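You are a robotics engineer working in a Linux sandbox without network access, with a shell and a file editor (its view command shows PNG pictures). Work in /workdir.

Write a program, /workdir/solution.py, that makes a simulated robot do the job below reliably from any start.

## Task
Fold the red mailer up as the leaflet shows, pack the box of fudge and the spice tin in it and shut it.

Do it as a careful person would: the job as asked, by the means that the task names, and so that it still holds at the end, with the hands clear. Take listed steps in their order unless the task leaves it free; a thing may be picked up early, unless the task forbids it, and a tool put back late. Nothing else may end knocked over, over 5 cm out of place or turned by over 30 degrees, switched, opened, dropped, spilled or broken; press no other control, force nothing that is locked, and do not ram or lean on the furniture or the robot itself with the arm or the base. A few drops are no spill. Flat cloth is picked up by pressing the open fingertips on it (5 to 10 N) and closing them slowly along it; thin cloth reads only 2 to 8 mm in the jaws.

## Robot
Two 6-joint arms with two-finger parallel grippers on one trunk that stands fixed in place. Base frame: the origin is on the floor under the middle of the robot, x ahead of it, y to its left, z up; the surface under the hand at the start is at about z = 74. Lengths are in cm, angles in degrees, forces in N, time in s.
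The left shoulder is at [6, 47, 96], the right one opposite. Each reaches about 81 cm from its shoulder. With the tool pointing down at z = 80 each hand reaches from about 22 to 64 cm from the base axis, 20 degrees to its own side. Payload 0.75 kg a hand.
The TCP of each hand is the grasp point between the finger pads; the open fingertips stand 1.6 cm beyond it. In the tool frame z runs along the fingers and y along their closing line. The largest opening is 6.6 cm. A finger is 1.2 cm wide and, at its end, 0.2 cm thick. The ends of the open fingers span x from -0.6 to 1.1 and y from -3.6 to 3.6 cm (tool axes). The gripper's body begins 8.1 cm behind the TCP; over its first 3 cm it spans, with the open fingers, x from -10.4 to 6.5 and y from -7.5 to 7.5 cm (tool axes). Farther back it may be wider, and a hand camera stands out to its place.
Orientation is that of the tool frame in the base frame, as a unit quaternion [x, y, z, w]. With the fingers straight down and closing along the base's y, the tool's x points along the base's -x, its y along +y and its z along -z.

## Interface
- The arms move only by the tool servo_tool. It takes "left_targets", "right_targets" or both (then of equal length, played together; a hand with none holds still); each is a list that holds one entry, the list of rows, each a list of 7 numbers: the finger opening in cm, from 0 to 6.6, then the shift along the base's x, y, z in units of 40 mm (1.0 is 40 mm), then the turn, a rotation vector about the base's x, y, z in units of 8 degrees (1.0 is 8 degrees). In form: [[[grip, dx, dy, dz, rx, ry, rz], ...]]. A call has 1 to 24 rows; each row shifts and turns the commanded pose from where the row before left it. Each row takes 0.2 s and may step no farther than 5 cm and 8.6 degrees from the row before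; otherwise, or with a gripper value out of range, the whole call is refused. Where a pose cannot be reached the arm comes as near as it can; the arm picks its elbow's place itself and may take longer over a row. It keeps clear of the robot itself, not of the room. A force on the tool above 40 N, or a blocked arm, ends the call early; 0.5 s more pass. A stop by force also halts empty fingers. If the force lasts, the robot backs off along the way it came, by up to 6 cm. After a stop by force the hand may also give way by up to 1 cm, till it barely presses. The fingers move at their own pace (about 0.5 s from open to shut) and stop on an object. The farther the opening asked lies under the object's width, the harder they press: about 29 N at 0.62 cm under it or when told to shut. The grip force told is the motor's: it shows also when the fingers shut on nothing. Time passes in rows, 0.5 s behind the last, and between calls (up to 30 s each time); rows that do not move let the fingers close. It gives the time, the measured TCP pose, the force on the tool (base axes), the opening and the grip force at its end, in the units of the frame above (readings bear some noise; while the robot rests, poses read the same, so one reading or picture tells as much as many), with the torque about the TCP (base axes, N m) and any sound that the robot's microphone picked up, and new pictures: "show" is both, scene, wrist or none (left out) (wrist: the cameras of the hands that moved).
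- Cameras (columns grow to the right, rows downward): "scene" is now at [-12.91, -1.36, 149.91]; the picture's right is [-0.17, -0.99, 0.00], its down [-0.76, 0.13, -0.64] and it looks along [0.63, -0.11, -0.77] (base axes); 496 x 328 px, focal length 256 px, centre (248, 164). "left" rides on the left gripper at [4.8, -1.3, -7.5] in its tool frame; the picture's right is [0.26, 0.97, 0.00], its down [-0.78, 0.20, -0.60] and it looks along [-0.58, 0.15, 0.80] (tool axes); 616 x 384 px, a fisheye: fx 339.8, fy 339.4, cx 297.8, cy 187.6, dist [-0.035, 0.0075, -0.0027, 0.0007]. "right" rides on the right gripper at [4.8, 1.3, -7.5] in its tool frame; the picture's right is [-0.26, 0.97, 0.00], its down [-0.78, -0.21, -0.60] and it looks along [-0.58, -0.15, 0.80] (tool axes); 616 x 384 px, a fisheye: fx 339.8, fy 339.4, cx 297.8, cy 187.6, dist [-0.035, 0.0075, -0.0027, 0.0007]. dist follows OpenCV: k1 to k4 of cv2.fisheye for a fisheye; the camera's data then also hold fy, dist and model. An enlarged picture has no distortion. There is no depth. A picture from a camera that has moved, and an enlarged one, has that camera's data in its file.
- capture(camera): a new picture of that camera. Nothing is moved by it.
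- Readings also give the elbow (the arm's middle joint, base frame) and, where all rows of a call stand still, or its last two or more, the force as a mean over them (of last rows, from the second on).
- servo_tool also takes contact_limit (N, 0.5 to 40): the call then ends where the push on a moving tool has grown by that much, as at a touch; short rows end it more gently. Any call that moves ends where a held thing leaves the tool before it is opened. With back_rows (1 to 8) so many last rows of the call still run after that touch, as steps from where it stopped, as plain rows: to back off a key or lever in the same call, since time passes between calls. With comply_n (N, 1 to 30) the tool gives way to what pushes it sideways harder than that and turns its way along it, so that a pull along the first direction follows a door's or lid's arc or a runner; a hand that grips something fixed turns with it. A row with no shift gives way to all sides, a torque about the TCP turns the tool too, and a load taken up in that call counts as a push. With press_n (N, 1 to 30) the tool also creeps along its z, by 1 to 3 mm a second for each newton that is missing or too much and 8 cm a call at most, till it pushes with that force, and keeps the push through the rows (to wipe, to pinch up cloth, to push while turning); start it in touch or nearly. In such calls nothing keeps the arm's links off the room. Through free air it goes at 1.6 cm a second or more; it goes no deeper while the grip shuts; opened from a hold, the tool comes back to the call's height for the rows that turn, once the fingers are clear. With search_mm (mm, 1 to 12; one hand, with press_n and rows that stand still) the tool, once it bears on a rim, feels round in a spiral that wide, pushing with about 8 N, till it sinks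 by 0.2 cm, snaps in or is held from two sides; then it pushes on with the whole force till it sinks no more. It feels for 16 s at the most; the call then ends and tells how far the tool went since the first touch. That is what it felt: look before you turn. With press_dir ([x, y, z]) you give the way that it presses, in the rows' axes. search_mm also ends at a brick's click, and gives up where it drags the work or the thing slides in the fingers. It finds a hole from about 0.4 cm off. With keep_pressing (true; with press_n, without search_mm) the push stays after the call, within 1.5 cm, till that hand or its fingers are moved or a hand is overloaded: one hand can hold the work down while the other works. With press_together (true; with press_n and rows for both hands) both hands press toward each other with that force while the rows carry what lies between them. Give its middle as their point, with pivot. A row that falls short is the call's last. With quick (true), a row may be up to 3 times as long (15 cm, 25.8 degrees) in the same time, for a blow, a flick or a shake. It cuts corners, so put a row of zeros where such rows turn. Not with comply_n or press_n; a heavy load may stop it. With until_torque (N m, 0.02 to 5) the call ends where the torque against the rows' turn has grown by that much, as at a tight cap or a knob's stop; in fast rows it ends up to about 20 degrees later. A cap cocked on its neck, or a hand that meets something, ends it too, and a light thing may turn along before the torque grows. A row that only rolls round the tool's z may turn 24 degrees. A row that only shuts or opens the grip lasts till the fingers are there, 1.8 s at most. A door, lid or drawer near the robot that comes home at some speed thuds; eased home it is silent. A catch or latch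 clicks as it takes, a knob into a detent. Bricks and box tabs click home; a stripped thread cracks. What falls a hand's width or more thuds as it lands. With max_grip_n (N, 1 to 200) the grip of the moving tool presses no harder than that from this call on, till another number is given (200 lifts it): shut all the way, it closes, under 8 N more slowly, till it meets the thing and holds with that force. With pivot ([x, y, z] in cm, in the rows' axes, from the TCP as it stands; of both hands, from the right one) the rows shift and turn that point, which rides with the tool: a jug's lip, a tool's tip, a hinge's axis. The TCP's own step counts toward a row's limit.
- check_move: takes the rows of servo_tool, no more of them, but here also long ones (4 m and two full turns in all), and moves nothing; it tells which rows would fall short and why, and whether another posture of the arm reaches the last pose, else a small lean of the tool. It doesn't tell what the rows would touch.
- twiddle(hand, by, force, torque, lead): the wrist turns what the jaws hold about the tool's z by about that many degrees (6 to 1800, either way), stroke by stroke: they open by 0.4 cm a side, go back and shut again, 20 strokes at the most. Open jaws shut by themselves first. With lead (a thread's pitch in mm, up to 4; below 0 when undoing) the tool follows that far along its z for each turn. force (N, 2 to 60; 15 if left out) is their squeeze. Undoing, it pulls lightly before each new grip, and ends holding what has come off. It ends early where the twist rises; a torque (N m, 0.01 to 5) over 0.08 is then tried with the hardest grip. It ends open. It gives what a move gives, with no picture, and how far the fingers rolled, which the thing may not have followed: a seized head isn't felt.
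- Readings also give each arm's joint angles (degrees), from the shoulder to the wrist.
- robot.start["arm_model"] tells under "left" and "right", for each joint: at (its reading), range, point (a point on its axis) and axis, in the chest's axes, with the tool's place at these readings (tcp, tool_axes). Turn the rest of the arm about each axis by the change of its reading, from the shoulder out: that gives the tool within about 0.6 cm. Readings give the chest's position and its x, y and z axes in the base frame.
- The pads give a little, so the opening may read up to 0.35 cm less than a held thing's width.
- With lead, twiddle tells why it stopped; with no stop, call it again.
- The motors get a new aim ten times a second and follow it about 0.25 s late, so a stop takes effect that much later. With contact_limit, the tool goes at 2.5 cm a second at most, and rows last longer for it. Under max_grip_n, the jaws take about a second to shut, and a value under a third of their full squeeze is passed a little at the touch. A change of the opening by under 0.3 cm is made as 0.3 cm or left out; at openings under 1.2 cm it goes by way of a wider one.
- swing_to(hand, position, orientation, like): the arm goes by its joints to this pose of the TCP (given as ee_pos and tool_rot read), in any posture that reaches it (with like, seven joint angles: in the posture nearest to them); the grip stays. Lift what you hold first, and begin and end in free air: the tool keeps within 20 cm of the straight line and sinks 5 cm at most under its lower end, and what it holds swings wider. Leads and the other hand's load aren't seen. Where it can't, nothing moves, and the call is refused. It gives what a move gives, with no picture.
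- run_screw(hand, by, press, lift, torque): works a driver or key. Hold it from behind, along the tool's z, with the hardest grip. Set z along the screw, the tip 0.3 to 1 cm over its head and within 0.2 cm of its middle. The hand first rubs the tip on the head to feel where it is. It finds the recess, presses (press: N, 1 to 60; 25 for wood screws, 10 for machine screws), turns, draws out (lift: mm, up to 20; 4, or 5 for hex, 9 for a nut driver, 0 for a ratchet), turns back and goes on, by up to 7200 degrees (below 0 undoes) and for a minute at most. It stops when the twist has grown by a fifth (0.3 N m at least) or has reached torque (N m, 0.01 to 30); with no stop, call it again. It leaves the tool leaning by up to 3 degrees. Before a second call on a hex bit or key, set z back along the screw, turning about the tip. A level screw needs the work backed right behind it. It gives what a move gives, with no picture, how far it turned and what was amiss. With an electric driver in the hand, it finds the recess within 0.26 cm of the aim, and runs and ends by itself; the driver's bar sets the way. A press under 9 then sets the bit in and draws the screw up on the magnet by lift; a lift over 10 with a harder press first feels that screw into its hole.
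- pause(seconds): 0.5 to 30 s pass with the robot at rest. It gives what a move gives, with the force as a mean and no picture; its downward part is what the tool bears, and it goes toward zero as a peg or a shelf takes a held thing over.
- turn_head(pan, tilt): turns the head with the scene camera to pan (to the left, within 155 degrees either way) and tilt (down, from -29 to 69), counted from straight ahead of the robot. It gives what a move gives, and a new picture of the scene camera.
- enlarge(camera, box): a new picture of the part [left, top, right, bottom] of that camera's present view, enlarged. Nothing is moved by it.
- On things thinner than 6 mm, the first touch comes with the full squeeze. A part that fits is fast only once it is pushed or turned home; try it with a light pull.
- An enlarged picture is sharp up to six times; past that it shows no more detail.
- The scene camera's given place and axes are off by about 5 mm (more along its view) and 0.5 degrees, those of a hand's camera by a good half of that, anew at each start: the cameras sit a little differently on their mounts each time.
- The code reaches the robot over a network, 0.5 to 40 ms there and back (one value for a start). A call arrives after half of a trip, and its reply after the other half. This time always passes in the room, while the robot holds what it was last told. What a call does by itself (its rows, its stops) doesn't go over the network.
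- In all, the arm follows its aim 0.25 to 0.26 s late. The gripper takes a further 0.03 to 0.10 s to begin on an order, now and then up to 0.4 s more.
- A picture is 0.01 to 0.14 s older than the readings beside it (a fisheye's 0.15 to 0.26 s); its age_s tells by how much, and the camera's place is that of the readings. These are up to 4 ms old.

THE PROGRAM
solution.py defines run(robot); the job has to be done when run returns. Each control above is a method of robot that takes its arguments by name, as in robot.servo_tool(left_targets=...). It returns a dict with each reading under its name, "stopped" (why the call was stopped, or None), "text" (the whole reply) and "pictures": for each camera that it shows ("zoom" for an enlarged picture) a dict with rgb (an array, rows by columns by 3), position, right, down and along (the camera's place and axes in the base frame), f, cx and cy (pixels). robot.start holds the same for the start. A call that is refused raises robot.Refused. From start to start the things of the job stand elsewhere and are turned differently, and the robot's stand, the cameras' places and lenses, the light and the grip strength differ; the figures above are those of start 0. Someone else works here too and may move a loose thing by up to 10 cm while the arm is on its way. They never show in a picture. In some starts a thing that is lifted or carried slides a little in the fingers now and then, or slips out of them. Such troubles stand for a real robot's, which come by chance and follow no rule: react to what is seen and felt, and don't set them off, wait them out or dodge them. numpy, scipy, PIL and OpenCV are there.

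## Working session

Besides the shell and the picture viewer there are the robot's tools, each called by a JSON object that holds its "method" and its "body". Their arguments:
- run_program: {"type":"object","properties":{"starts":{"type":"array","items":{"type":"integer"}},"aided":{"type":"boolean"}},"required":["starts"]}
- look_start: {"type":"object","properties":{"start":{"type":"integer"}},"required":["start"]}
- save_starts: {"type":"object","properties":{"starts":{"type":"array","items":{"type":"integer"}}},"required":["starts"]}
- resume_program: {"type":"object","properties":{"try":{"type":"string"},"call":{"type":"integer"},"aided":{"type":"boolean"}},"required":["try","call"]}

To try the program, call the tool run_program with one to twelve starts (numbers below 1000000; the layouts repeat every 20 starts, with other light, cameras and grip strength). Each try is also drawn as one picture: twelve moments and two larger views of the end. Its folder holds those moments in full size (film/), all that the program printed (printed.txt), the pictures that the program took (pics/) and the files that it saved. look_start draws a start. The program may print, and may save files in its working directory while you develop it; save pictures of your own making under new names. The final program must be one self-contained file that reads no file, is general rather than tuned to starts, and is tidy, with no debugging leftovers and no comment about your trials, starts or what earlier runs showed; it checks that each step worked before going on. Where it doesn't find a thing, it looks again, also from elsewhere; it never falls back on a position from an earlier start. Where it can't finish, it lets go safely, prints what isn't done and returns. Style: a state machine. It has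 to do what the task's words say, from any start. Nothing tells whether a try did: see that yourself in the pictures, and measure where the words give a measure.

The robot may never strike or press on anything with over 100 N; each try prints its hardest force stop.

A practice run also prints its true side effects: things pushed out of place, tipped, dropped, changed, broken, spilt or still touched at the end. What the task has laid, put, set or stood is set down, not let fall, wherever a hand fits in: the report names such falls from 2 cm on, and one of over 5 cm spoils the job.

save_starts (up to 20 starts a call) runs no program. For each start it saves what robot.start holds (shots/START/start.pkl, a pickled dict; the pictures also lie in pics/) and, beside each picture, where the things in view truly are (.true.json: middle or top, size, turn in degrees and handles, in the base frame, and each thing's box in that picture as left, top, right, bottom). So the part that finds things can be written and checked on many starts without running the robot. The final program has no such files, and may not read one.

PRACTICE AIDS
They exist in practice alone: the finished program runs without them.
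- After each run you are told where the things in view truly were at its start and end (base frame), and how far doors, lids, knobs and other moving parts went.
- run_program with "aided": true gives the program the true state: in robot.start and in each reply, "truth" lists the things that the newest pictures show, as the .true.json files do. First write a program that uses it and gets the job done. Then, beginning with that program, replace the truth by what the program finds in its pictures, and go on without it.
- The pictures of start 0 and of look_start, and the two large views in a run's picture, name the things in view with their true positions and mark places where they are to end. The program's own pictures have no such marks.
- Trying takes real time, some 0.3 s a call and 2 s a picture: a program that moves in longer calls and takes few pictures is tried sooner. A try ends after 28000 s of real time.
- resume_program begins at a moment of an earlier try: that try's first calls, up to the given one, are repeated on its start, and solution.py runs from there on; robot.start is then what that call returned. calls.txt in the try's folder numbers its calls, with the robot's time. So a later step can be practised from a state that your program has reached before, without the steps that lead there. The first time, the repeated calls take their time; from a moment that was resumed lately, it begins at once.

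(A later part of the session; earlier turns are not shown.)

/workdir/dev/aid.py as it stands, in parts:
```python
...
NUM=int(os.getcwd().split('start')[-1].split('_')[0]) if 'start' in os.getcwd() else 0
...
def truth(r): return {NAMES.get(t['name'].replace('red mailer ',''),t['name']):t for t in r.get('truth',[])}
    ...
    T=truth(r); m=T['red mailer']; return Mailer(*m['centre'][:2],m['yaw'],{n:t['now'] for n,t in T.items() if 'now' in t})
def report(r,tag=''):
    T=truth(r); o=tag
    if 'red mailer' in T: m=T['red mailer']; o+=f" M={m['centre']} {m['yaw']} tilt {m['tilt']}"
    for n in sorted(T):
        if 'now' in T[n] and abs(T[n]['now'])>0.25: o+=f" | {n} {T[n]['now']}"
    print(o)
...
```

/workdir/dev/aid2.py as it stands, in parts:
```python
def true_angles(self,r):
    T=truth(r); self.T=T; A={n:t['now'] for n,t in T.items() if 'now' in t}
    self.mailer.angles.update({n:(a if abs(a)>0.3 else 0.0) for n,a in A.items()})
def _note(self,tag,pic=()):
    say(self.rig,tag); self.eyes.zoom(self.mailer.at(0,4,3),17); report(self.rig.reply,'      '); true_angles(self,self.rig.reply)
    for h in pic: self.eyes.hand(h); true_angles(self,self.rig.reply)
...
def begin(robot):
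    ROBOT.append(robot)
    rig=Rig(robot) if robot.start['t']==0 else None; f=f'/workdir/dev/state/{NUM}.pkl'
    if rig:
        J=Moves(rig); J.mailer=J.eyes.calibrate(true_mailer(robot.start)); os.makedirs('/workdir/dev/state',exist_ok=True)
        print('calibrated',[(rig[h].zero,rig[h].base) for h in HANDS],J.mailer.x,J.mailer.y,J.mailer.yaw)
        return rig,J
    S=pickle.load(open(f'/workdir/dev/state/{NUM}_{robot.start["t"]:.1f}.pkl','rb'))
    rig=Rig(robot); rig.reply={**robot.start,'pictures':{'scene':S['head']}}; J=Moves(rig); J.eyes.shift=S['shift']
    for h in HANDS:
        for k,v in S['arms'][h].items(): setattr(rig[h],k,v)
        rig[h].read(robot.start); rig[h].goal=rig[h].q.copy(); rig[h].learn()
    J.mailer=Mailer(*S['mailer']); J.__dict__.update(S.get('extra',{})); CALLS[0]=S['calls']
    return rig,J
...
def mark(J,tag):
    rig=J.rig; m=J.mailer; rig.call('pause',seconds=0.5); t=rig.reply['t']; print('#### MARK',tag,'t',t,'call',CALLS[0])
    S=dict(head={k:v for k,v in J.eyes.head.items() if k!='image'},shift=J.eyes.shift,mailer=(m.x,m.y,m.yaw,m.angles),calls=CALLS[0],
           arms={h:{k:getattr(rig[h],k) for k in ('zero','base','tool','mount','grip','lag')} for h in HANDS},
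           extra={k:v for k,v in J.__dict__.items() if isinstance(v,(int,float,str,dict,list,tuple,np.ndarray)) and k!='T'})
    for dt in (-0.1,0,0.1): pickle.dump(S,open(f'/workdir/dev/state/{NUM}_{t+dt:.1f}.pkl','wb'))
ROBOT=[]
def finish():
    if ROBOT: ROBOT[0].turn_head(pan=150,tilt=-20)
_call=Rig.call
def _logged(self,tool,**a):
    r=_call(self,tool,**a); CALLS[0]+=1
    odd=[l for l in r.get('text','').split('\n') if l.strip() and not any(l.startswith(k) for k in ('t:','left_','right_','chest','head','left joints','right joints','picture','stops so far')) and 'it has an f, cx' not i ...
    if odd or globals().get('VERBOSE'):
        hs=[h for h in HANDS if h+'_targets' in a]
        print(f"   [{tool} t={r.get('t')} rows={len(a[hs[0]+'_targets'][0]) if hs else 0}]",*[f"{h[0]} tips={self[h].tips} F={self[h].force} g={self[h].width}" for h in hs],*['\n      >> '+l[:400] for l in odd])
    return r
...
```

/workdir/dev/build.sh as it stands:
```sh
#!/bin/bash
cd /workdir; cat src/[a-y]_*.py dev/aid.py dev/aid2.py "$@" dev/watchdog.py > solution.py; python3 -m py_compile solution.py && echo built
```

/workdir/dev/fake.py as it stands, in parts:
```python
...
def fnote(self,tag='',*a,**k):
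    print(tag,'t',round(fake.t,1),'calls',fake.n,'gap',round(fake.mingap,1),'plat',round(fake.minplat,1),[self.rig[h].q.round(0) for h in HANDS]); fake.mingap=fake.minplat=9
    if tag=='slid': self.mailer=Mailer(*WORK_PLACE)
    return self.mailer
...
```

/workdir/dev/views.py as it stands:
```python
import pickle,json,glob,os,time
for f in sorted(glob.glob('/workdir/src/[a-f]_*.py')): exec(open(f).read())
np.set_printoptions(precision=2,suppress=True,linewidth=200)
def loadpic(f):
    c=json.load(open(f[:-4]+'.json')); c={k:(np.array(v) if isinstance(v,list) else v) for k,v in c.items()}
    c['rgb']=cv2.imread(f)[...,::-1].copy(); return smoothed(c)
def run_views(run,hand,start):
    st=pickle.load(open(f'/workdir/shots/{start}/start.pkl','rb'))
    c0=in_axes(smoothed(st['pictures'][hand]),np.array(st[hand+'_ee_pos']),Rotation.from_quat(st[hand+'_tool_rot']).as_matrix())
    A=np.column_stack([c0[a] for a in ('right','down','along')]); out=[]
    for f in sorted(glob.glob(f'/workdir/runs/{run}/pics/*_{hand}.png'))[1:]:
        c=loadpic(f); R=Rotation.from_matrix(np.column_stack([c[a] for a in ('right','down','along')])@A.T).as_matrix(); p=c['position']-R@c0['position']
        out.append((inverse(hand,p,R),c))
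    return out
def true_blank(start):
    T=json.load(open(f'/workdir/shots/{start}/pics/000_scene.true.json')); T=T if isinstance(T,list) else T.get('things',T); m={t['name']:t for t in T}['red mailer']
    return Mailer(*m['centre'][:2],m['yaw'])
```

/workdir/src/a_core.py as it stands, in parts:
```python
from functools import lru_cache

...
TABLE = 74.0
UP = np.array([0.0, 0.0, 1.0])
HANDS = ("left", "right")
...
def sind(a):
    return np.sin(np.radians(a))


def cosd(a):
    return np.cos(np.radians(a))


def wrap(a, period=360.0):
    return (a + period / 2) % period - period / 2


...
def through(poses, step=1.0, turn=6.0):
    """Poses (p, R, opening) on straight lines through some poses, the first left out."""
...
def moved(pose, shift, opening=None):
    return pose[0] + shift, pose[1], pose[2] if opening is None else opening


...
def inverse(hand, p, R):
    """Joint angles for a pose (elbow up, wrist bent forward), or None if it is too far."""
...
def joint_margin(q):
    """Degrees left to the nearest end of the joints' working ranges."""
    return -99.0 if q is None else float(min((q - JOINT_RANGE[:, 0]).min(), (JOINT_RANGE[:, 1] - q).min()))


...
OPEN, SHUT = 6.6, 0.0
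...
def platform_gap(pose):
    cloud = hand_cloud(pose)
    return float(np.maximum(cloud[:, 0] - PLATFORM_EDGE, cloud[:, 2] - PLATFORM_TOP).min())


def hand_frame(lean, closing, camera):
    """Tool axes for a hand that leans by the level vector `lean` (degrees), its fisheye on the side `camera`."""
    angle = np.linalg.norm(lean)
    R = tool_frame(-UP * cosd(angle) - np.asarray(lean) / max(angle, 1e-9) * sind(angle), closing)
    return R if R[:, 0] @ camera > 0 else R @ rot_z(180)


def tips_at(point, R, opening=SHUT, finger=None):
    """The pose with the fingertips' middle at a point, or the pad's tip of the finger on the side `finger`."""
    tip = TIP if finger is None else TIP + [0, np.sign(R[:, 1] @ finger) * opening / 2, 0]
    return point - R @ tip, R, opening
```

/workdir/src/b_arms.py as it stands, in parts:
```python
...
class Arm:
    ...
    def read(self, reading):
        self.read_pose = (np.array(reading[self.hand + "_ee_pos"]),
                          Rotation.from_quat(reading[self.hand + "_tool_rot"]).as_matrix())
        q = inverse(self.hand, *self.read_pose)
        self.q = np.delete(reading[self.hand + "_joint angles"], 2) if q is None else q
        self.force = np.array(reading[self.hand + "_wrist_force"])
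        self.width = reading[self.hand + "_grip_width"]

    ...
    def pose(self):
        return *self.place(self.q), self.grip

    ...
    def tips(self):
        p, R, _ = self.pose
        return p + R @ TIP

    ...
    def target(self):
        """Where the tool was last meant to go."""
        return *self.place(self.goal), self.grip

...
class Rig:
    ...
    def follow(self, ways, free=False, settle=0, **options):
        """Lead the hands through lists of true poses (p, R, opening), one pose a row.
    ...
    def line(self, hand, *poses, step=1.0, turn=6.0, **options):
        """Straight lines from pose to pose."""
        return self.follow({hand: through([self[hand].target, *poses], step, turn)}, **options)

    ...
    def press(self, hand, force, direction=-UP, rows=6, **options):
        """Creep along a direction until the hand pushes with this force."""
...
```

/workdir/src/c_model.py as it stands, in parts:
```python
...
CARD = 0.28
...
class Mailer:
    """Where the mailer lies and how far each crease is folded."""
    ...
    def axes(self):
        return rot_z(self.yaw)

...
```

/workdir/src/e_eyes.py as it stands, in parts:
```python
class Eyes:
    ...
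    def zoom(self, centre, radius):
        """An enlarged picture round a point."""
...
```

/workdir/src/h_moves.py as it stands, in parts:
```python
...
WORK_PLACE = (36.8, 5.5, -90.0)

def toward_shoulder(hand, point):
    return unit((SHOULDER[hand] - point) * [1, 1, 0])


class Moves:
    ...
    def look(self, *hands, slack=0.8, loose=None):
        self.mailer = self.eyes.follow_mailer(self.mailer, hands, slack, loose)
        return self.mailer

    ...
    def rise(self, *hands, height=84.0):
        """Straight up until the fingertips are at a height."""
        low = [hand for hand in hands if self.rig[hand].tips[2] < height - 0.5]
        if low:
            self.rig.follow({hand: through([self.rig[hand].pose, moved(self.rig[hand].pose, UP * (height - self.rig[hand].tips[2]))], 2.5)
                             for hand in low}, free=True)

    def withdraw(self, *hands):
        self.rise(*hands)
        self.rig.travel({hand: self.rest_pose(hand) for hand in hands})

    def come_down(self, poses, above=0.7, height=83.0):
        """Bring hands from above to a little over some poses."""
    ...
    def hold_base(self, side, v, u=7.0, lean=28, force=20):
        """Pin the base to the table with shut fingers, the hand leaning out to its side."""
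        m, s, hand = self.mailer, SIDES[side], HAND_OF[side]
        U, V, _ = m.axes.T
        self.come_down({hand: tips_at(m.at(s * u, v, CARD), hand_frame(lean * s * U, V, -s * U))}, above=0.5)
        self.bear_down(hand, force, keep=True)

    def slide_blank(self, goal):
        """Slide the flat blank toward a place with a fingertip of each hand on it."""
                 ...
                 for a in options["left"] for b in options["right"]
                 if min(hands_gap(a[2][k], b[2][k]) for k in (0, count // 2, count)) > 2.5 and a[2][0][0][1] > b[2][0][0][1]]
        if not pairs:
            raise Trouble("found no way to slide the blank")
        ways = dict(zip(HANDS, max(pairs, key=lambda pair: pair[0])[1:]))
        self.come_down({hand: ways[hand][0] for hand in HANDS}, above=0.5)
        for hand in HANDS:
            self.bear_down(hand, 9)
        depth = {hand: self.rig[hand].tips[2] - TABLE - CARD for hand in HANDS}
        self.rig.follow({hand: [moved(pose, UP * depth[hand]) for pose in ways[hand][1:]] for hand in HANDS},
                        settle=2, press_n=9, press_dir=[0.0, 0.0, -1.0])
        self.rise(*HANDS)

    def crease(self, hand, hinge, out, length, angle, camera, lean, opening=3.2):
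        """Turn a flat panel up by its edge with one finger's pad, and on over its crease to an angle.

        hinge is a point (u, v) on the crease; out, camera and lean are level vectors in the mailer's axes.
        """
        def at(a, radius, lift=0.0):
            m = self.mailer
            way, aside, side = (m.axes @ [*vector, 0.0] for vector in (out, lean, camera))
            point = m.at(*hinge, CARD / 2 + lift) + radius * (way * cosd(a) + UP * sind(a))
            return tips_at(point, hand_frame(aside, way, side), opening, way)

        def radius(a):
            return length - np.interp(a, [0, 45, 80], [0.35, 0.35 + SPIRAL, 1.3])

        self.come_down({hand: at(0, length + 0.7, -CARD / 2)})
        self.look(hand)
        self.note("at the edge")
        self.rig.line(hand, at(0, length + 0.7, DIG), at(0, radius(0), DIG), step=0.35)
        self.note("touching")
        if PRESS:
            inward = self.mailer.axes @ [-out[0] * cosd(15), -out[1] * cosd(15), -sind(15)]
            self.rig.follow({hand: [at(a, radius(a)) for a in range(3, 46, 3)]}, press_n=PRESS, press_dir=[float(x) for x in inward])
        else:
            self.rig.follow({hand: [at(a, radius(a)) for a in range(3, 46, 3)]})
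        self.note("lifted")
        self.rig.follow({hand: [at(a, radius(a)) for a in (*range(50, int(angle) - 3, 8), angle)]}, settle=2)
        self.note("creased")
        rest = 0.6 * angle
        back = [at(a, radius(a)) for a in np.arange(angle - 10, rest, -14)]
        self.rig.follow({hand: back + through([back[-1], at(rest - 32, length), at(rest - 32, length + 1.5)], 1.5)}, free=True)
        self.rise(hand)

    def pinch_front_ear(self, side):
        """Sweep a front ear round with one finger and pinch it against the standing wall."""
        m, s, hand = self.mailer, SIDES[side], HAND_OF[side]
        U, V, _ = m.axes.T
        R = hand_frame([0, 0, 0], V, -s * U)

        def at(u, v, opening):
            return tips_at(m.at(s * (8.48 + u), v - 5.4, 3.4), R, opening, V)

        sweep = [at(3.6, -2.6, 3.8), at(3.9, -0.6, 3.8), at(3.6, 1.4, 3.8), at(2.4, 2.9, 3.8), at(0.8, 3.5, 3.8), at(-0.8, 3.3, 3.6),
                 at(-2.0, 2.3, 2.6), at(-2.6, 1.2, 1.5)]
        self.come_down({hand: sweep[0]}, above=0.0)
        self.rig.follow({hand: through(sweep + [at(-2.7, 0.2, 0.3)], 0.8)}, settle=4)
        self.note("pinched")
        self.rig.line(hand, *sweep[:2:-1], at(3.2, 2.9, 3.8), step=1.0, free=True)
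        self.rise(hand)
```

{"method": "run_program", "body": {"starts": [13,20], "aided": true}}

```text
start 13: the program ran to its end; ended at 118 s after 75 calls; force stops 0; side effects: gift mailer is still touched; picture: runs/017_start13/film.png
truly, at the start (base frame, cm): red mailer middle [33.2, 8.8, 74.1], turned -50.0 degrees; box of fudge middle [48.3, -19.3, 74.9], turned 10.0 degrees; red mailer inside top [33.5, 9.1, 74.3], turned -50.0 degrees; spice tin middle [59.1, -10.1, 74.9], turned -24.0 degrees; red mailer left back ear middle [32.8, 22.6, 74.1], turned to 0.0 degrees (shut 90.0, open 0.0); red mailer back wall middle [39.9, 14.4, 74.1], turned to -0.0 degrees (shut 90.0, open 0.0); red mailer left lid wing middle [40.0, 27.5, 74.1], turned to 0.0 degrees (shut 90.0, open 0.0); red mailer lid middle [46.4, 19.8, 74.1], turned to -0.0 degrees (shut 90.0, open 0.0); red mailer left outer wall middle [25.5, 18.2, 74.1], turned to -0.0 degrees (shut 90.0, open 0.0); red mailer right front ear middle [33.5, -5.0, 74.1], turned to -0.0 degrees (shut 90.0, open 0.0); red mailer left wall top middle [23.2, 20.9, 74.1], turned to 0.0 degrees (shut 90.0, open 0.0); red mailer tuck flap middle [52.6, 24.9, 74.1], turned to -0.0 degrees (shut 90.0, open 0.0); red mailer left inner wall middle [20.9, 23.6, 74.1], turned to 0.0 degrees (shut 90.0, open 0.0); red mailer right back ear middle [46.7, 5.9, 74.1], turned to 0.0 degrees (shut 90.0, open 0.0); red mailer right wall top middle [43.2, -3.2, 74.1], turned to 0.0 degrees (shut 90.0, open 0.0); red mailer right inner wall middle [45.4, -6.0, 74.1], turned to 0.0 degrees (shut 90.0, open 0.0)
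truly, at the end (base frame, cm): red mailer middle [38.1, 6.2, 74.1], turned -89.0 degrees; box of fudge middle [48.3, -19.3, 74.9], turned 10.0 degrees; red mailer inside top [38.5, 6.2, 74.3], turned -89.0 degrees; spice tin middle [59.1, -10.1, 74.9], turned -24.0 degrees; red mailer right back ear middle [46.7, -4.5, 74.2], turned to 0.0 degrees (shut 90.0, open 0.0); red mailer right outer wall middle [38.2, -5.9, 74.2], turned to 0.0 degrees (shut 90.0, open 0.0); red mailer right wall top middle [38.3, -9.4, 74.2], turned to -0.0 degrees (shut 90.0, open 0.0); red mailer back wall middle [46.7, 6.4, 74.2], turned to 0.3 degrees (shut 90.0, open 0.0); red mailer left back ear middle [46.4, 14.8, 76.6], turned to 90.4 degrees (shut 90.0, open 0.0); red mailer right inner wall middle [38.3, -13.0, 74.2], turned to 0.0 degrees (shut 90.0, open 0.0); red mailer right front ear middle [29.7, -4.8, 74.2], turned to 0.0 degrees (shut 90.0, open 0.0); red mailer right lid wing middle [55.4, -3.6, 74.2], turned to 0.0 degrees (shut 90.0, open 0.0); red mailer left outer wall middle [37.9, 18.3, 74.2], turned to 0.0 degrees (shut 90.0, open 0.0); red mailer front wall middle [29.4, 6.1, 74.2], turned to 0.0 degrees (shut 90.0, open 0.0); red mailer lid middle [55.2, 6.5, 74.2], turned to -0.4 degrees (shut 90.0, open 0.0); red mailer left wall top middle [37.8, 21.9, 74.2], turned to -0.1 degrees (shut 90.0, open 0.0)
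truly, parts that move: red mailer left back ear turns from 90 (shut) to 0 (open) degrees: 0 at the start, 0 to 170.6 on the way, 90.4 at the end; red mailer back wall turns from 90 (shut) to 0 (open) degrees: -0 at the start, -0 to 0.3 on the way, 0.3 at the end; red mailer left lid wing turns from 90 (shut) to 0 (open) degrees: 0 at the start, 0 to 0.1 on the way, 0.1 at the end; red mailer lid turns from 90 (shut) to 0 (open) degrees: -0 at the start, -0.4 to -0 on the way, -0.4 at the end; red mailer left outer wall turns from 90 (shut) to 0 (open) degrees: -0 at the start, -0 to -0 on the way, 0 at the end; red mailer right front ear turns from 90 (shut) to 0 (open) degrees: -0 at the start, -0 to -0 on the way, 0 at the end; red mailer left wall top turns from 90 (shut) to 0 (open) degrees: 0 at the start, -0.1 to 0 on the way, -0.1 at the end; red mailer tuck flap turns from 90 (shut) to 0 (open) degrees: -0 at the start, -0 to -0 on the way, 0 at the end

start 20: the program ran to its end; ended at 120 s after 76 calls; force stops 0; side effects: gift mailer is still touched; picture: runs/017_start20/film.png
truly, at the start (base frame, cm): red mailer middle [37.1, 13.8, 74.1], turned -60.0 degrees; box of fudge middle [46.4, -17.6, 74.9], turned 20.0 degrees; red mailer inside top [37.4, 14.0, 74.3], turned -60.0 degrees; spice tin middle [61.3, -19.2, 74.9], turned -130.0 degrees; red mailer front wall middle [29.6, 9.5, 74.1], turned to 0.0 degrees (shut 90.0, open 0.0); red mailer left front ear middle [24.3, 19.0, 74.1], turned to -0.0 degrees (shut 90.0, open 0.0); red mailer left outer wall middle [31.0, 24.3, 74.1], turned to -0.0 degrees (shut 90.0, open 0.0); red mailer left wall top middle [29.3, 27.4, 74.1], turned to 0.0 degrees (shut 90.0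, open 0.0); red mailer back wall middle [44.6, 18.1, 74.1], turned to -0.0 degrees (shut 90.0, open 0.0); red mailer left back ear middle [39.0, 27.4, 74.1], turned to 0.0 degrees (shut 90.0, open 0.0); red mailer left inner wall middle [27.5, 30.4, 74.1], turned to 0.0 degrees (shut 90.0, open 0.0); red mailer right front ear middle [35.1, 0.1, 74.1], turned to -0.0 degrees (shut 90.0, open 0.0); red mailer right outer wall middle [43.1, 3.3, 74.1], turned to -0.0 degrees (shut 90.0, open 0.0); red mailer right back ear middle [49.9, 8.6, 74.1], turned to 0.0 degrees (shut 90.0, open 0.0); red mailer right wall top middle [44.9, 0.2, 74.1], turned to 0.0 degrees (shut 90.0, open 0.0); red mailer lid middle [51.9, 22.3, 74.1], turned to -0.0 degrees (shut 90.0, open 0.0)
truly, at the end (base frame, cm): red mailer middle [38.8, 6.6, 74.2], turned -92.0 degrees; box of fudge middle [46.5, -17.6, 74.9], turned 20.0 degrees; red mailer inside top [39.2, 6.6, 74.3], turned -92.0 degrees; spice tin middle [61.3, -19.2, 74.9], turned -130.0 degrees; red mailer right back ear middle [47.0, -4.5, 74.2], turned to 0.2 degrees (shut 90.0, open 0.0); red mailer right outer wall middle [38.5, -5.5, 74.2], turned to 0.3 degrees (shut 90.0, open 0.0); red mailer back wall middle [47.5, 6.4, 74.1], turned to 0.0 degrees (shut 90.0, open 0.0); red mailer right wall top middle [38.4, -9.0, 74.2], turned to -0.1 degrees (shut 90.0, open 0.0); red mailer left back ear middle [47.7, 17.2, 74.6], turned to 10.8 degrees (shut 90.0, open 0.0); red mailer right inner wall middle [38.3, -12.6, 74.2], turned to 0.0 degrees (shut 90.0, open 0.0); red mailer right lid wing middle [55.7, -4.0, 74.2], turned to 0.1 degrees (shut 90.0, open 0.0); red mailer right front ear middle [30.0, -4.0, 74.2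], turned to -0.1 degrees (shut 90.0, open 0.0); red mailer left outer wall middle [39.2, 18.7, 74.2], turned to 0.0 degrees (shut 90.0, open 0.0); red mailer left wall top middle [39.3, 22.3, 74.2], turned to -0.1 degrees (shut 90.0, open 0.0); red mailer lid middle [56.0, 6.1, 74.2], turned to 0.0 degrees (shut 90.0, open 0.0); red mailer front wall middle [30.2, 6.9, 74.2], turned to 1.7 degrees (shut 90.0, open 0.0)
truly, parts that move: red mailer front wall turns from 90 (shut) to 0 (open) degrees: 0 at the start, 0 to 11.1 on the way, 1.7 at the end; red mailer left front ear turns from 90 (shut) to 0 (open) degrees: -0 at the start, -0.1 to -0 on the way, -0.1 at the end; red mailer left outer wall turns from 90 (shut) to 0 (open) degrees: -0 at the start, -0 to -0 on the way, 0 at the end; red mailer left wall top turns from 90 (shut) to 0 (open) degrees: 0 at the start, -0.1 to 0 on the way, -0.1 at the end; red mailer back wall turns from 90 (shut) to 0 (open) degrees: -0 at the start, -0 to 4.7 on the way, 0 at the end; red mailer left back ear turns from 90 (shut) to 0 (open) degrees: 0 at the start, 0 to 23.7 on the way, 10.8 at the end; red mailer left inner wall turns from 90 (shut) to 0 (open) degrees: 0 at the start, 0 to 0.1 on the way, 0.1 at the end; red mailer right front ear turns from 90 (shut) to 0 (open) degrees: -0 at the start, -0.1 to -0 on the way, -0.1 at the end
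```

```bash
cd /workdir && for s in 13 20; do cat runs/017_start$s/log.txt | cut -c1-260; done
```

```text
calibrated [(array([ 0.23,  0.41,  0.03, -2.72,  3.14, -0.55]), array([ 0.24, -0.26,  0.12])), (array([ 1.37,  0.3 , -0.44, -3.25,  0.59, -3.63]), array([-0.29,  0.33, -0.14]))] 32.656687260267034 9.115884307551031 -50.18259661870868
slid t=35.8 | l p=[31.19 32.09 95.66] e=[0. 0. 0.] F=[ 2.  -0.6  0.3] g=0.0 | r p=[ 31.12 -22.2   95.4 ] e=[0. 0. 0.] F=[2.4 2.9 0.6] g=0.0
       M=[36.3, 5.7, 74.2] -80.0 tilt 0
   look () -> 35.79 5.99 -80.0 moved -0.51 0.29 -0.0 n=[322] {} true [36.3, 5.7, 74.2] -80.0
slid t=55.4 | l p=[30.99 32.09 95.38] e=[0. 0. 0.] F=[ 3.7 -2.4 -0.4] g=0.0 | r p=[ 31.03 -21.98  95.38] e=[0. 0. 0.] F=[ 2.2  3.6 -0.4] g=0.0
       M=[37.3, 5.5, 74.2] -86.0 tilt 0
   look () -> 36.73 5.77 -86.0 moved -0.57 0.27 0.0 n=[319] {} true [37.3, 5.5, 74.2] -86.0
#### MARK placed t 56.5 call 27
   look () -> 36.93 6.18 -85.9 moved 0.20 0.41 0.0 n=[271] {} true [37.5, 5.9, 74.2] -86.0
   [capture t=None rows=0] 
      >> taken
   look ('left',) -> 36.94 6.21 -85.9 moved 0.01 0.03 0.0 n=[217, 29] [-0.06 -0.    0.02  0.    0.01  0.01] {} true [37.5, 5.9, 74.1] -86.0
at the edge t=66.4 | l p=[27.51  4.08 76.27] e=[0. 0. 0.] F=[0.2 0.  1. ] g=6.56 | r p=[41.65 -1.35 75.73] e=[ 0.    0.01 -0.  ] F=[-1.8 -4.7 23.5] g=0.0
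       M=[37.5, 5.9, 74.1] -86.0 tilt 0
touching t=68.6 | l p=[27.9   3.74 75.92] e=[-0.74 -0.42  0.44] F=[-7.8  8.5 11.4] g=6.6 | r p=[41.67 -1.36 75.72] e=[ 0.02  0.   -0.01] F=[-2.2 -4.6 20.7] g=0.0
       M=[37.5, 5.9, 74.1] -86.0 tilt 0
lifted t=72.4 | l p=[34.15  4.29 79.51] e=[0. 0. 0.] F=[-1.1  1.  -0.6] g=6.56 | r p=[41.76 -1.28 75.74] e=[0.12 0.08 0.01] F=[-0.8 -2.4 21.9] g=0.0
       M=[37.8, 6.2, 74.1] -88.0 tilt 0
creased t=77.0 | l p=[39.95  5.   76.14] e=[ 0.02  0.03 -0.18] F=[-4.1  3.4  4.2] g=6.58 | r p=[41.77 -1.28 75.74] e=[0.12 0.09 0.01] F=[-1.7 -2.1 20.7] g=0.0
       M=[37.9, 6.2, 74.1] -88.0 tilt 0
front t=80.7 | l p=[32.26  4.52 85.53] e=[0. 0. 0.] F=[-0.7  0.2 -2.8] g=6.56 | r p=[41.77 -1.27 75.74] e=[0.12 0.1  0.01] F=[-2.2 -3.2 21.4] g=0.0
       M=[37.9, 6.2, 74.1] -88.0 tilt 0
   [capture t=None rows=0] 
      >> taken
   look () -> 37.28 6.45 -87.7 moved 0.34 0.23 -1.8 n=[208] {} true [37.9, 6.2, 74.1] -88.0
#### MARK front t 81.9 call 48
pinched t=91.3 | l p=[31.69 12.2  79.09] e=[-0.01 -0.05  0.09] F=[ 2.5 -3.5 -1.6] g=0.3 | r p=[41.77 -1.27 75.74] e=[0.12 0.1  0.01] F=[-1.5 -2.3 20.7] g=0.0
       M=[37.9, 6.2, 74.1] -88.0 tilt 0
front ear t=95.2 | l p=[32.47 18.23 85.56] e=[0. 0. 0.] F=[-0.2 -0.6 -2.4] g=3.85 | r p=[41.78 -1.26 75.74] e=[0.13 0.11 0.01] F=[-1.8 -3.1 20. ] g=0.0
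       M=[37.9, 6.2, 74.1] -88.0 tilt 0
   [capture t=None rows=0] 
      >> taken
   look () -> 37.28 6.45 -87.7 moved 0.00 0.01 0.0 n=[240] {} true [37.9, 6.2, 74.1] -88.0
   [capture t=None rows=0] 
      >> taken
   look ('left',) -> 37.29 6.46 -87.7 moved 0.01 0.01 -0.0 n=[242, 58] [-0.12 -0.    0.07 -0.   -0.03  0.07] {} true [37.9, 6.2, 74.1] -88.0
at the edge t=100.5 | l p=[44.25 19.47 76.68] e=[0. 0. 0.] F=[-1.4 -0.1  0.9] g=3.14 | r p=[41.78 -1.25 75.74] e=[0.13 0.11 0.01] F=[-1.  -3.  20.5] g=0.0
       M=[37.9, 6.2, 74.1] -88.0 tilt 0
touching t=102.6 | l p=[44.33 19.19 75.92] e=[0.07 0.64 0.23] F=[-7.3  9.5 11.3] g=3.24 | r p=[41.79 -1.25 75.73] e=[0.14 0.11 0.  ] F=[-1.7 -2.8 20.7] g=0.0
       M=[37.9, 6.2, 74.1] -88.0 tilt 0
lifted t=106.4 | l p=[44.71 18.   78.67] e=[0. 0. 0.] F=[-2.2 10.8  2.3] g=3.29 | r p=[41.81 -1.3  75.73] e=[0.16 0.06 0.  ] F=[-2.6 -4.4 20.3] g=0.0
       M=[38.0, 6.2, 74.2] -89.0 tilt 0 | back ear L 32.8
creased t=110.8 | l p=[44.23  8.98 77.1 ] e=[-0.36 -1.34  0.47] F=[-2.4  3.4  1.8] g=3.16 | r p=[41.81 -1.31 75.73] e=[0.16 0.05 0.  ] F=[-1.  -2.2 21.9] g=0.0
       M=[38.1, 6.2, 74.1] -89.0 tilt 0 | back 0.3 | back ear L 170.6 | lid -0.4
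back ear t=114.4 | l p=[43.9  14.92 85.62] e=[0. 0. 0.] F=[ 0.1 -0.1 -2.2] g=3.14 | r p=[41.81 -1.31 75.73] e=[0.16 0.05 0.  ] F=[-1.3 -2.  21.4] g=0.0
       M=[38.1, 6.2, 74.1] -89.0 tilt 0 | back 0.3 | back ear L 90.4 | lid -0.4
   [capture t=None rows=0] 
      >> taken
#### MARK ears t 115.5 call 74
calibrated [(array([-0.42, -0.01,  0.21,  2.48, -2.67,  1.46]), array([-0.06, -0.05,  0.08])), (array([-0.42, -0.15,  0.21, -0.72,  0.88,  1.74]), array([ 0.09, -0.02, -0.02]))] 37.55279219965324 13.162508869873891 -60.74162348085667
slid t=39.6 | l p=[30.95 32.22 95.19] e=[0. 0. 0.] F=[ 2.5 -1.6 -0.7] g=0.0 | r p=[ 30.99 -22.05  95.29] e=[0. 0. 0.] F=[ 1.9  2.5 -0.3] g=0.0
       M=[36.0, 6.8, 74.1] -81.0 tilt 0
   look () -> 36.42 6.19 -81.6 moved 0.42 -0.61 -0.6 n=[319] {} true [36.0, 6.8, 74.1] -81.0
slid t=58.9 | l p=[30.81 31.94 95.4 ] e=[0. 0. 0.] F=[ 2.5 -1.3  0.5] g=0.0 | r p=[ 31.34 -22.19  95.27] e=[0. 0. 0.] F=[2.1 2.5 1.1] g=0.0
       M=[36.5, 6.5, 74.2] -86.0 tilt 0
   look () -> 36.86 5.89 -86.7 moved 0.36 -0.61 -0.7 n=[319] {} true [36.5, 6.5, 74.2] -86.0
#### MARK placed t 60.0 call 28
   look () -> 37.03 6.12 -86.9 moved 0.17 0.23 -0.1 n=[270] {} true [36.6, 6.7, 74.2] -86.0
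   [capture t=None rows=0] 
      >> taken
   look ('left',) -> 37.06 6.14 -86.9 moved 0.03 0.02 0.0 n=[221, 29] [ 0.03  0.   -0.01  0.01 -0.    0.03] {} true [36.7, 6.7, 74.2] -86.0
at the edge t=69.8 | l p=[27.82  4.09 76.11] e=[0. 0. 0.] F=[-0.9  1.6  2. ] g=6.56 | r p=[41.85 -1.4  75.73] e=[ 0.02  0.02 -0.  ] F=[-3.9 -3.3 20.8] g=0.0
       M=[36.7, 6.7, 74.2] -86.0 tilt 0
touching t=71.7 | l p=[27.92  3.92 75.99] e=[-0.81 -0.3   0.51] F=[-11.1  13.3  17.5] g=6.6 | r p=[41.88 -1.4  75.71] e=[ 0.05  0.03 -0.02] F=[-3.1 -5.2 22.2] g=0.0
       M=[36.7, 6.7, 74.2] -86.0 tilt 0
lifted t=75.4 | l p=[29.28  4.32 78.67] e=[-1.66 -0.02 -1.03] F=[-10.4   2.5  -1.9] g=6.6 | r p=[42.28 -1.43 75.79] e=[ 0.45 -0.    0.06] F=[ 1.2 -0.6 17.4] g=0.0
       M=[37.2, 6.8, 74.6] -87.0 tilt 5 | back 4.7 | front 11.1 | outer R 1.1
creased t=79.9 | l p=[40.12  4.82 76.33] e=[ 0.09 -0.02  0.01] F=[-2.7  2.2  0.7] g=6.56 | r p=[43.36 -1.97 75.73] e=[ 1.53 -0.55 -0.01] F=[ 5.5 -1.4 23.1] g=0.0
       M=[38.6, 6.5, 74.2] -90.0 tilt 0 | front 1.7 | outer R 0.4
front t=83.4 | l p=[32.32  4.48 85.3 ] e=[0. 0. 0.] F=[-0.9 -0.1 -2. ] g=6.56 | r p=[43.35 -1.96 75.73] e=[ 1.52 -0.54 -0.01] F=[ 6.1 -1.5 23. ] g=0.0
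       M=[38.6, 6.5, 74.2] -90.0 tilt 0 | front 1.7 | outer R 0.4
   [capture t=None rows=0] 
      >> taken
   look () -> 38.96 5.88 -90.1 moved 1.90 -0.26 -3.2 n=[216] {} true [38.6, 6.5, 74.2] -90.0
#### MARK front t 84.5 call 49
pinched t=93.6 | l p=[33.59 11.57 79.07] e=[-0.03 -0.35  0.07] F=[ 2.1 -2.4 -0.6] g=0.31 | r p=[43.33 -1.96 75.73] e=[ 1.5  -0.54 -0.01] F=[ 5.6 -2.4 21.9] g=0.0
       M=[38.6, 6.5, 74.2] -90.0 tilt 0 | front 1.7 | outer R 0.4
front ear t=97.5 | l p=[34.66 17.48 85.74] e=[0. 0. 0.] F=[-0.1  0.1 -2.2] g=3.88 | r p=[43.32 -1.95 75.73] e=[ 1.49 -0.53 -0.01] F=[ 5.5 -2.1 22.2] g=0.0
       M=[38.6, 6.5, 74.2] -90.0 tilt 0 | outer R 0.4
   [capture t=None rows=0] 
      >> taken
   look () -> 38.97 5.90 -90.2 moved 0.00 0.02 -0.1 n=[235] {} true [38.6, 6.5, 74.2] -90.0
   [capture t=None rows=0] 
      >> taken
   look ('left',) -> 38.97 5.90 -90.2 moved 0.00 0.00 -0.0 n=[237, 65] [-0.17  0.07  0.19 -0.03 -0.03  0.13] {} true [38.6, 6.5, 74.2] -90.0
at the edge t=102.6 | l p=[46.24 18.65 76.81] e=[0. 0. 0.] F=[-2.4  1.5  0.8] g=3.2 | r p=[43.31 -1.95 75.73] e=[ 1.48 -0.53 -0.01] F=[ 4.8 -2.8 21.8] g=0.0
       M=[38.6, 6.5, 74.2] -90.0 tilt 0 | outer R 0.4
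touching t=104.9 | l p=[46.6  18.22 76.11] e=[0.14 0.54 0.41] F=[-7.2  8.5  9.1] g=3.3 | r p=[43.31 -1.95 75.72] e=[ 1.48 -0.53 -0.02] F=[ 6.2 -1.4 21.1] g=0.0
       M=[38.6, 6.5, 74.2] -90.0 tilt 0 | outer R 0.4
lifted t=108.7 | l p=[46.9  17.55 78.09] e=[ 0.45  1.66 -0.75] F=[-2.3 11.2  2. ] g=3.4 | r p=[43.3  -1.96 75.7 ] e=[ 1.47 -0.54 -0.04] F=[ 2.  -5.3 22.8] g=0.0
       M=[38.7, 6.6, 74.2] -90.0 tilt 0 | back ear L 23.7 | outer R 0.4
creased t=113.0 | l p=[46.36  9.26 76.59] e=[-0.07 -0.18 -0.04] F=[-1.5  1.9  0.4] g=3.2 | r p=[43.29 -1.98 75.71] e=[ 1.46 -0.56 -0.03] F=[ 3.3 -3.9 22.8] g=0.0
       M=[38.9, 6.6, 74.2] -92.0 tilt 0 | back ear L 10.8 | outer R 0.3
back ear t=116.5 | l p=[46.4  15.42 85.67] e=[0. 0. 0.] F=[ 0.4  0.  -2.6] g=3.2 | r p=[43.28 -1.97 75.71] e=[ 1.45 -0.55 -0.03] F=[ 3.7 -4.3 21.8] g=0.0
       M=[38.8, 6.6, 74.2] -92.0 tilt 0 | back ear L 10.8 | outer R 0.3
   [capture t=None rows=0] 
      >> taken
#### MARK ears t 117.5 call 75
```

```bash
cd /workdir && python3 - <<'E'
s=open('src/h_moves.py').read()
a=s.index("        depth = {hand: self.rig[hand].tips[2]")
b=s.index("    def pinch_front_ear")
new='''        depth = {hand: self.rig[hand].tips[2] - TABLE - CARD for hand in HANDS}
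        ways = {hand: [moved(pose, UP * depth[hand]) for pose in ways[hand][1:]] for hand in HANDS}
        for _ in range(4):
            self.rig.follow(ways, settle=1, press_n=9, press_dir=[0.0, 0.0, -1.0])
            self.note("sliding")
            if max(np.linalg.norm((ways[hand][-1][0] - self.rig[hand].pose[0])[:2]) for hand in HANDS) < 0.3:
                break
            ways = {hand: through([self.rig[hand].pose, ways[hand][-1]], 0.5) for hand in HANDS}
        self.rise(*HANDS)

    def finger_at(self, fold, angle, gap=0.0, depth=0.0):
        """The pose whose outer finger bears on a panel that stands at an angle.

        The fingertip reaches past the panel's edge by depth; gap keeps the pad away from the panel.
        """
        m = self.mailer
        out, lean, camera = (m.axes @ [*vector, 0.0] for vector in (fold.out, fold.lean, fold.camera))
        R = hand_frame(lean, out, camera)
        along, face = out * cosd(angle) + UP * sind(angle), out * sind(angle) - UP * cosd(angle)
        point = m.at(*fold.hinge, CARD / 2) + fold.length * along + CARD / 2 * face
        if angle < 90 - lean @ out:
            point = point + depth * R[:, 2] + gap * out
        else:
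            point = point - depth * along + gap * face
        return tips_at(point, R, fold.opening, out)

    def pry(self, hand, fold):
        """Bend a flat panel up a little, with a pad that presses against its edge and rises."""
        arm = self.rig[hand]
        self.come_down({hand: self.finger_at(fold, 0, 0.5)}, above=1.0)
        self.look(hand)
        self.rig.line(hand, moved(self.finger_at(fold, 0, 0.4), 0.5 * UP), step=0.3, free=True)
        self.rig.press(hand, 2.5, -UP)
        self.note("on the table")
        start, inward = self.finger_at(fold, 0), -self.mailer.axes @ [*fold.out, 0.0]
        heights = np.r_[np.zeros(4), np.arange(0.04, 0.4, 0.04), np.arange(0.5, fold.length * sind(fold.pried), 0.25)]
        way = [moved(arm.pose, self.finger_at(fold, a)[0] - start[0]) for a in np.degrees(np.arcsin(heights / fold.length))]
        self.rig.follow({hand: way}, settle=1, press_n=PRESS, press_dir=[float(x) for x in inward])
        self.note("pried")
        self.rig.line(hand, self.finger_at(fold, fold.pried - 12, 1.2), step=0.8, free=True)
        self.note("let go")

    def crease(self, hand, fold, angle):
        """Get a pad under the edge of a pried panel and lead it over its crease to an angle."""
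        first = self.mailer.angles[fold.name]
        depth = min(1.3, fold.length * sind(first) - 0.4)

        def at(a, gap=0.0):
            return self.finger_at(fold, a, gap, np.interp(a, [first + 25, first + 55], [depth, 1.3]))

        self.rig.line(hand, at(first, 0.9), step=0.8, free=True)
        self.rig.line(hand, at(first, -0.15), step=0.35)
        self.note("under the edge")
        self.rig.follow({hand: [at(a, -0.15) for a in np.arange(first + 4, 60, 4)]})
        self.note("lifted")
        self.rig.follow({hand: [at(a) for a in (*range(62, int(angle) - 3, 7), angle)]}, settle=2)
        self.note("creased")
        rest = 0.58 * (angle - 13)
        self.rig.follow({hand: [at(a) for a in np.arange(angle - 10, rest, -14)] + [at(rest, 0.6), at(rest, 1.2)]}, free=True)
        self.rise(hand, height=TABLE + max(10.0, fold.length + 2))

'''
s=s[:a]+new+s[b:]
s=s.replace('''

def toward_shoulder''','''
Fold = namedtuple("Fold", "name hinge out length camera lean opening pried")


def toward_shoulder''')
open('src/h_moves.py','w').write(s)
s=open('src/a_core.py').read()
s=s.replace("from functools import lru_cache","from collections import namedtuple\nfrom functools import lru_cache")
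open('src/a_core.py','w').write(s)
s=open('dev/aid2.py').read()
s=s.replace("and 'it has an f, cx' not in l]","and 'it has an f, cx' not in l and l.strip()!='taken']")
s=s.replace("""ROBOT=[]
def finish():
    if ROBOT: ROBOT[0].turn_head(pan=150,tilt=-20)
""","").replace("    ROBOT.append(robot)\n","")
s=s.replace("""    say(self.rig,tag); self.eyes.zoom(self.mailer.at(0,4,3),17); report(self.rig.reply,'      '); true_angles(self,self.rig.reply)""",
"""    o=say(self.rig,tag); self.eyes.zoom(self.mailer.at(0,4,3),17); report(self.rig.reply,o); true_angles(self,self.rig.reply)""")
open('dev/aid2.py','w').write(s)
s=open('dev/aid.py').read()
a=s.index("def report"); 
s=s[:a]+'''SEEN={}
def f1(v,n=1): return '('+' '.join(f'{x:.{n}f}' for x in np.atleast_1d(v))+')'
def report(r,tag=''):
    T=truth(r); o=tag
    if 'red mailer' in T:
        m=T['red mailer']; M=(*m['centre'],m['yaw'],m['tilt'])
        if SEEN.get('M')!=M: o+=f" || M={M}"; SEEN['M']=M
    for n in sorted(T):
        if 'now' in T[n] and abs(T[n]['now']-SEEN.get(n,0))>0.6: o+=f" | {n} {T[n]['now']}"; SEEN[n]=T[n]['now']
    print(o)
def say(rig,tag='',hands=HANDS):
    o=f"{tag} t={rig.time}"
    for h in hands:
        a=rig[h]; p=a.tips
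        if np.linalg.norm(p-SEEN.get(h,0))>0.12 or abs(a.width-SEEN.get(h+'g',0))>0.15:
            o+=f" | {h[0]} {f1(p-[0,0,TABLE],2)} e{f1(a.pose[0]-a.target[0],2)} F{f1(a.force,0)} g{a.width:.2f}"; SEEN[h]=p; SEEN[h+'g']=a.width
    return o
'''
open('dev/aid.py','w').write(s)
E
cat > dev/e10.py <<'E'

WALL=1500; VERBOSE=0
PRESS=[3,5][NUM//20%2]
def run(robot):
    rig,J=begin(robot)
    for k in range(2):
        m=J.mailer
        if np.hypot(m.x-WORK_PLACE[0],m.y-WORK_PLACE[1])<1.0 and abs(wrap(m.yaw-WORK_PLACE[2]))<4: break
        J.slide_blank(Mailer(*WORK_PLACE)); J.withdraw(*HANDS); J.note('slid')
        t=J.T['red mailer']; J.mailer=Mailer(*t['centre'][:2],t['yaw']); J.look(slack=1.2)
    mark(J,'placed')
    def do(hand,fold,angle):
        for k in range(2):
            J.pry(hand,fold)
            if J.mailer.angles[fold.name]>7: J.crease(hand,fold,angle); J.note(fold.name,[hand]); J.look(); return True
            J.rise(hand)
    J.hold_base('R',3.5); J.look()
    if do('left',Fold('front',(1.5,-5.4),(0,-1),6.5,(1,0),(-22,-6),OPEN,36),164):
        J.pinch_front_ear('L'); J.note('front ear',['left']); J.look()
    mark(J,'front')
    do('left',Fold('back ear L',(-8.48,7.6),(-1,0),4.97,(0,-1),(-15,0),3.2,38),171)
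    mark(J,'ear')
    do('left',Fold('outer L',(-8.83,0),(-1,0),13.45,(0,1),(-15,0),3.2,28),88)
    mark(J,'side')
E
sed -i "s/    if tag=='slid': self.mailer=Mailer(\*WORK_PLACE)/    if tag=='slid': self.mailer=Mailer(*WORK_PLACE); self.T={'red mailer':{'centre':WORK_PLACE[:2],'yaw':-90}}\n    if tag=='let go': self.mailer.angles.update({n:13.0 for n in PANELS})/" dev/fake.py
dev/build.sh dev/e10.py && python3 dev/fake.py 13 | cut -c1-150
```

```text
built
sliding t 12.5 calls 5 gap 7.5 plat 1.0 [array([ 44.,  35., 101.,  -0.,  44.,   0.]), array([47., 39., 93., -0., 48., -0.])]
slid t 18.9 calls 7 gap 9 plat 9 [array([ 31.,  -9., 121.,  -0.,  67., 121.]), array([ 45.,   3., 108.,   0.,  69., 135.])]
on the table t 31.2 calls 14 gap 6.2 plat 2.0 [array([ 60.,  33., 109.,  20.,  16., 134.]), array([ 46.,  46.,  83.,  35.,  35., 109.])]
pried t 38.0 calls 16 gap 4.7 plat 2.6 [array([ 58.,  29., 107.,  16.,  23., 135.]), array([ 46.,  46.,  83.,  35.,  35., 109.])]
let go t 39.5 calls 17 gap 4.7 plat 2.0 [array([ 61.,  29., 110.,  16.,  20., 138.]), array([ 46.,  46.,  83.,  35.,  35., 109.])]
under the edge t 42.1 calls 19 gap 6.2 plat 1.8 [array([ 60.,  33., 107.,  19.,  18., 134.]), array([ 46.,  46.,  83.,  35.,  35., 109.])]
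lifted t 45.0 calls 20 gap 3.6 plat 2.9 [array([ 57.,  30., 103.,  16.,  26., 135.]), array([ 46.,  46.,  83.,  35.,  35., 109.])]
creased t 49.3 calls 21 gap 2.1 plat 5.6 [array([ 48.,  40.,  90.,  20.,  31., 123.]), array([ 46.,  46.,  83.,  35.,  35., 109.])]
front t 52.5 calls 23 gap 2.1 plat 7.5 [array([ 54.,  24., 100.,  14.,  35., 135.]), array([ 46.,  46.,  83.,  35.,  35., 109.])]
pinched t 61.5 calls 27 gap 3.7 plat 3.3 [array([ 54.,  32.,  99.,  -0.,  50., 144.]), array([ 46.,  46.,  83.,  35.,  35., 109.])]
front ear t 65.3 calls 29 gap 6.3 plat 6.9 [array([ 48.,  18., 107.,  -0.,  55., 138.]), array([ 46.,  46.,  83.,  35.,  35., 109.])]
on the table t 73.3 calls 33 gap 9 plat 9 [array([31., 38., 95., 20., 41., 17.]), array([ 46.,  46.,  83.,  35.,  35., 109.])]
pried t 79.5 calls 35 gap 9 plat 9 [array([33., 36., 91., 18., 45., 22.]), array([ 46.,  46.,  83.,  35.,  35., 109.])]
let go t 81.0 calls 36 gap 9 plat 9 [array([31., 35., 95., 19., 43., 18.]), array([ 46.,  46.,  83.,  35.,  35., 109.])]
under the edge t 83.6 calls 38 gap 9 plat 9 [array([32., 39., 93., 19., 42., 19.]), array([ 46.,  46.,  83.,  35.,  35., 109.])]
lifted t 86.5 calls 39 gap 9 plat 9 [array([35., 37., 90., 17., 46., 23.]), array([ 46.,  46.,  83.,  35.,  35., 109.])]
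creased t 91.0 calls 40 gap 4.3 plat 9 [array([40., 45., 78., 16., 48., 30.]), array([ 46.,  46.,  83.,  35.,  35., 109.])]
back ear L t 94.4 calls 42 gap 4.3 plat 9 [array([36., 32., 85., 15., 55., 28.]), array([ 46.,  46.,  83.,  35.,  35., 109.])]Traceback (most recent call last):
  File "/workdir/dev/fake.py", line 39, in <module>
    run(fake)
    ~~~^^^^^^
  File "<string>", line 1054, in run
  File "<string>", line 1045, in do
  File "<string>", line 913, in pry
  File "<string>", line 837, in come_down
  File "<string>", line 370, in follow
  File "<string>", line 357, in check
  File "<string>", line 300, in solve
Trouble: the left hand cannot reach [36.6 27.1 82.4]
```

```bash
cd /workdir && cat > /tmp/r1.py <<'E'
exec(open('/workdir/dev/views.py').read())
for cx,cy in ((36.8,5.5),(32,5.5)):
  m=Mailer(cx,cy,-90); U,V,_=m.axes.T
  for hand,s in (('left',-1),('right',1)):
    for cam in (1,-1):
      for lam,beta,u,z in ((30,8,12,10),(30,8,4,7),(20,8,4,7),(0,8,8.5,2),(30,20,4,7),(0,20,8.5,1),(15,0,22,0)):
        R=hand_frame(lam*s*U-beta*V,U,cam*V); p,R,_=tips_at(m.at(s*u,0,z),R); q=inverse(hand,p,R)
        print(cx,hand,cam,lam,beta,u,z,None if q is None else q.round(0),round(joint_margin(q)),round(platform_gap((p,R,5)),1)) if cam==1 or lam==30 else 0
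E
python3 /tmp/r1.py
```

```text
36.8 left 1 30 8 12 10 [ 34.  13. 123.  47.  28. 173.] -5 6.5
36.8 left 1 30 8 4 7 [  44.   24.  112.   44.   23. -176.] -8 6.2
36.8 left 1 20 8 4 7 [  48.   25.  106.   15.   30. -146.] 21 6.2
36.8 left 1 0 8 8.5 2 [  50.   33.  101.   -9.   42. -123.] 33 5.8
36.8 left 1 30 20 4 7 [ 49.  22. 119.  52.   6. 173.] -5 4.1
36.8 left 1 0 20 8.5 1 [ 55.  32. 108. -32.  32. -99.] 23 3.1
36.8 left 1 15 0 22 0 [ 24.  25. 124.  30.  28. 178.] -10 7.5
36.8 left -1 30 8 12 10 [ 34.  13. 122.  46.  28.  -7.] 19 11.9
36.8 left -1 30 8 4 7 [ 43.  24. 111.  43.  23.   4.] 14 11.9
36.8 left -1 30 20 4 7 [ 48.  22. 118.  49.   6.  -5.] -3 9.7
36.8 right 1 30 8 12 10 [  47.   23.  106.   32.   27. -161.] 7 6.5
36.8 right 1 30 8 4 7 [  54.   36.   90.   24.   27. -147.] 18 6.2
36.8 right 1 20 8 4 7 [  56.   39.   81.    7.   40. -130.] 27 6.2
36.8 right 1 0 8 8.5 2 [  58.   47.   73.   -8.   56. -118.] 19 5.8
36.8 right 1 30 20 4 7 [  58.   34.   96.   -5.   14. -124.] 5 4.1
36.8 right 1 0 20 8.5 1 [  62.   45.   81.  -24.   47. -102.] 21 3.1
36.8 right 1 15 0 22 0 [  39.   32.  110.   23.   31. -160.] 8 7.5
36.8 right -1 30 8 12 10 [ 47.  23. 105.  32.  28.  19.] 19 11.9
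36.8 right -1 30 8 4 7 [53. 36. 89. 24. 28. 32.] 19 11.9
36.8 right -1 30 20 4 7 [58. 34. 96. -3. 15. 55.] 6 9.7
32 left 1 30 8 12 10 [ 39.   7. 131.  50.  23. 173.] -5 6.4
32 left 1 30 8 4 7 [  49.   20.  120.   48.   18. -176.] -8 3.4
32 left 1 20 8 4 7 [  53.   21.  113.   13.   26. -139.] 17 4.6
32 left 1 0 8 8.5 2 [  55.   29.  108.  -11.   39. -117.] 30 1.4
32 left 1 30 20 4 7 [ 55.  18. 126.  84.   1. 145.] -8 0.8
32 left 1 0 20 8.5 1 [ 61.  29. 114. -35.  31. -90.] 22 -0.6
32 left 1 15 0 22 0 [ 28.  21. 134.  37.  22. 175.] -7 2.8
32 left -1 30 8 12 10 [ 39.   8. 131.  50.  24.  -7.] 15 7.6
32 left -1 30 8 4 7 [ 49.  20. 119.  47.  18.   4.] 9 7.2
32 left -1 30 20 4 7 [ 55.  18. 125.  57.   1.  -8.] -8 5.3
32 right 1 30 8 12 10 [  52.   19.  113.   32.   22. -157.] 11 6.4
32 right 1 30 8 4 7 [  59.   32.   97.   22.   22. -142.] 13 3.4
32 right 1 20 8 4 7 [  61.   34.   89.    5.   36. -124.] 27 4.6
32 right 1 0 8 8.5 2 [  63.   42.   82.   -9.   53. -112.] 24 1.4
32 right 1 30 20 4 7 [  64.   30.  103.  -22.   12. -102.] 3 0.8
32 right 1 0 20 8.5 1 [ 67.  42.  87. -26.  46. -95.] 24 -0.6
32 right 1 15 0 22 0 [  44.   28.  119.   26.   25. -158.] 10 2.8
32 right -1 30 8 12 10 [ 52.  19. 113.  32.  23.  23.] 14 7.6
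32 right -1 30 8 4 7 [58. 32. 97. 23. 23. 37.] 14 7.2
32 right -1 30 20 4 7 [ 63.  30. 102. -19.  12.  75.] 3 5.3
```

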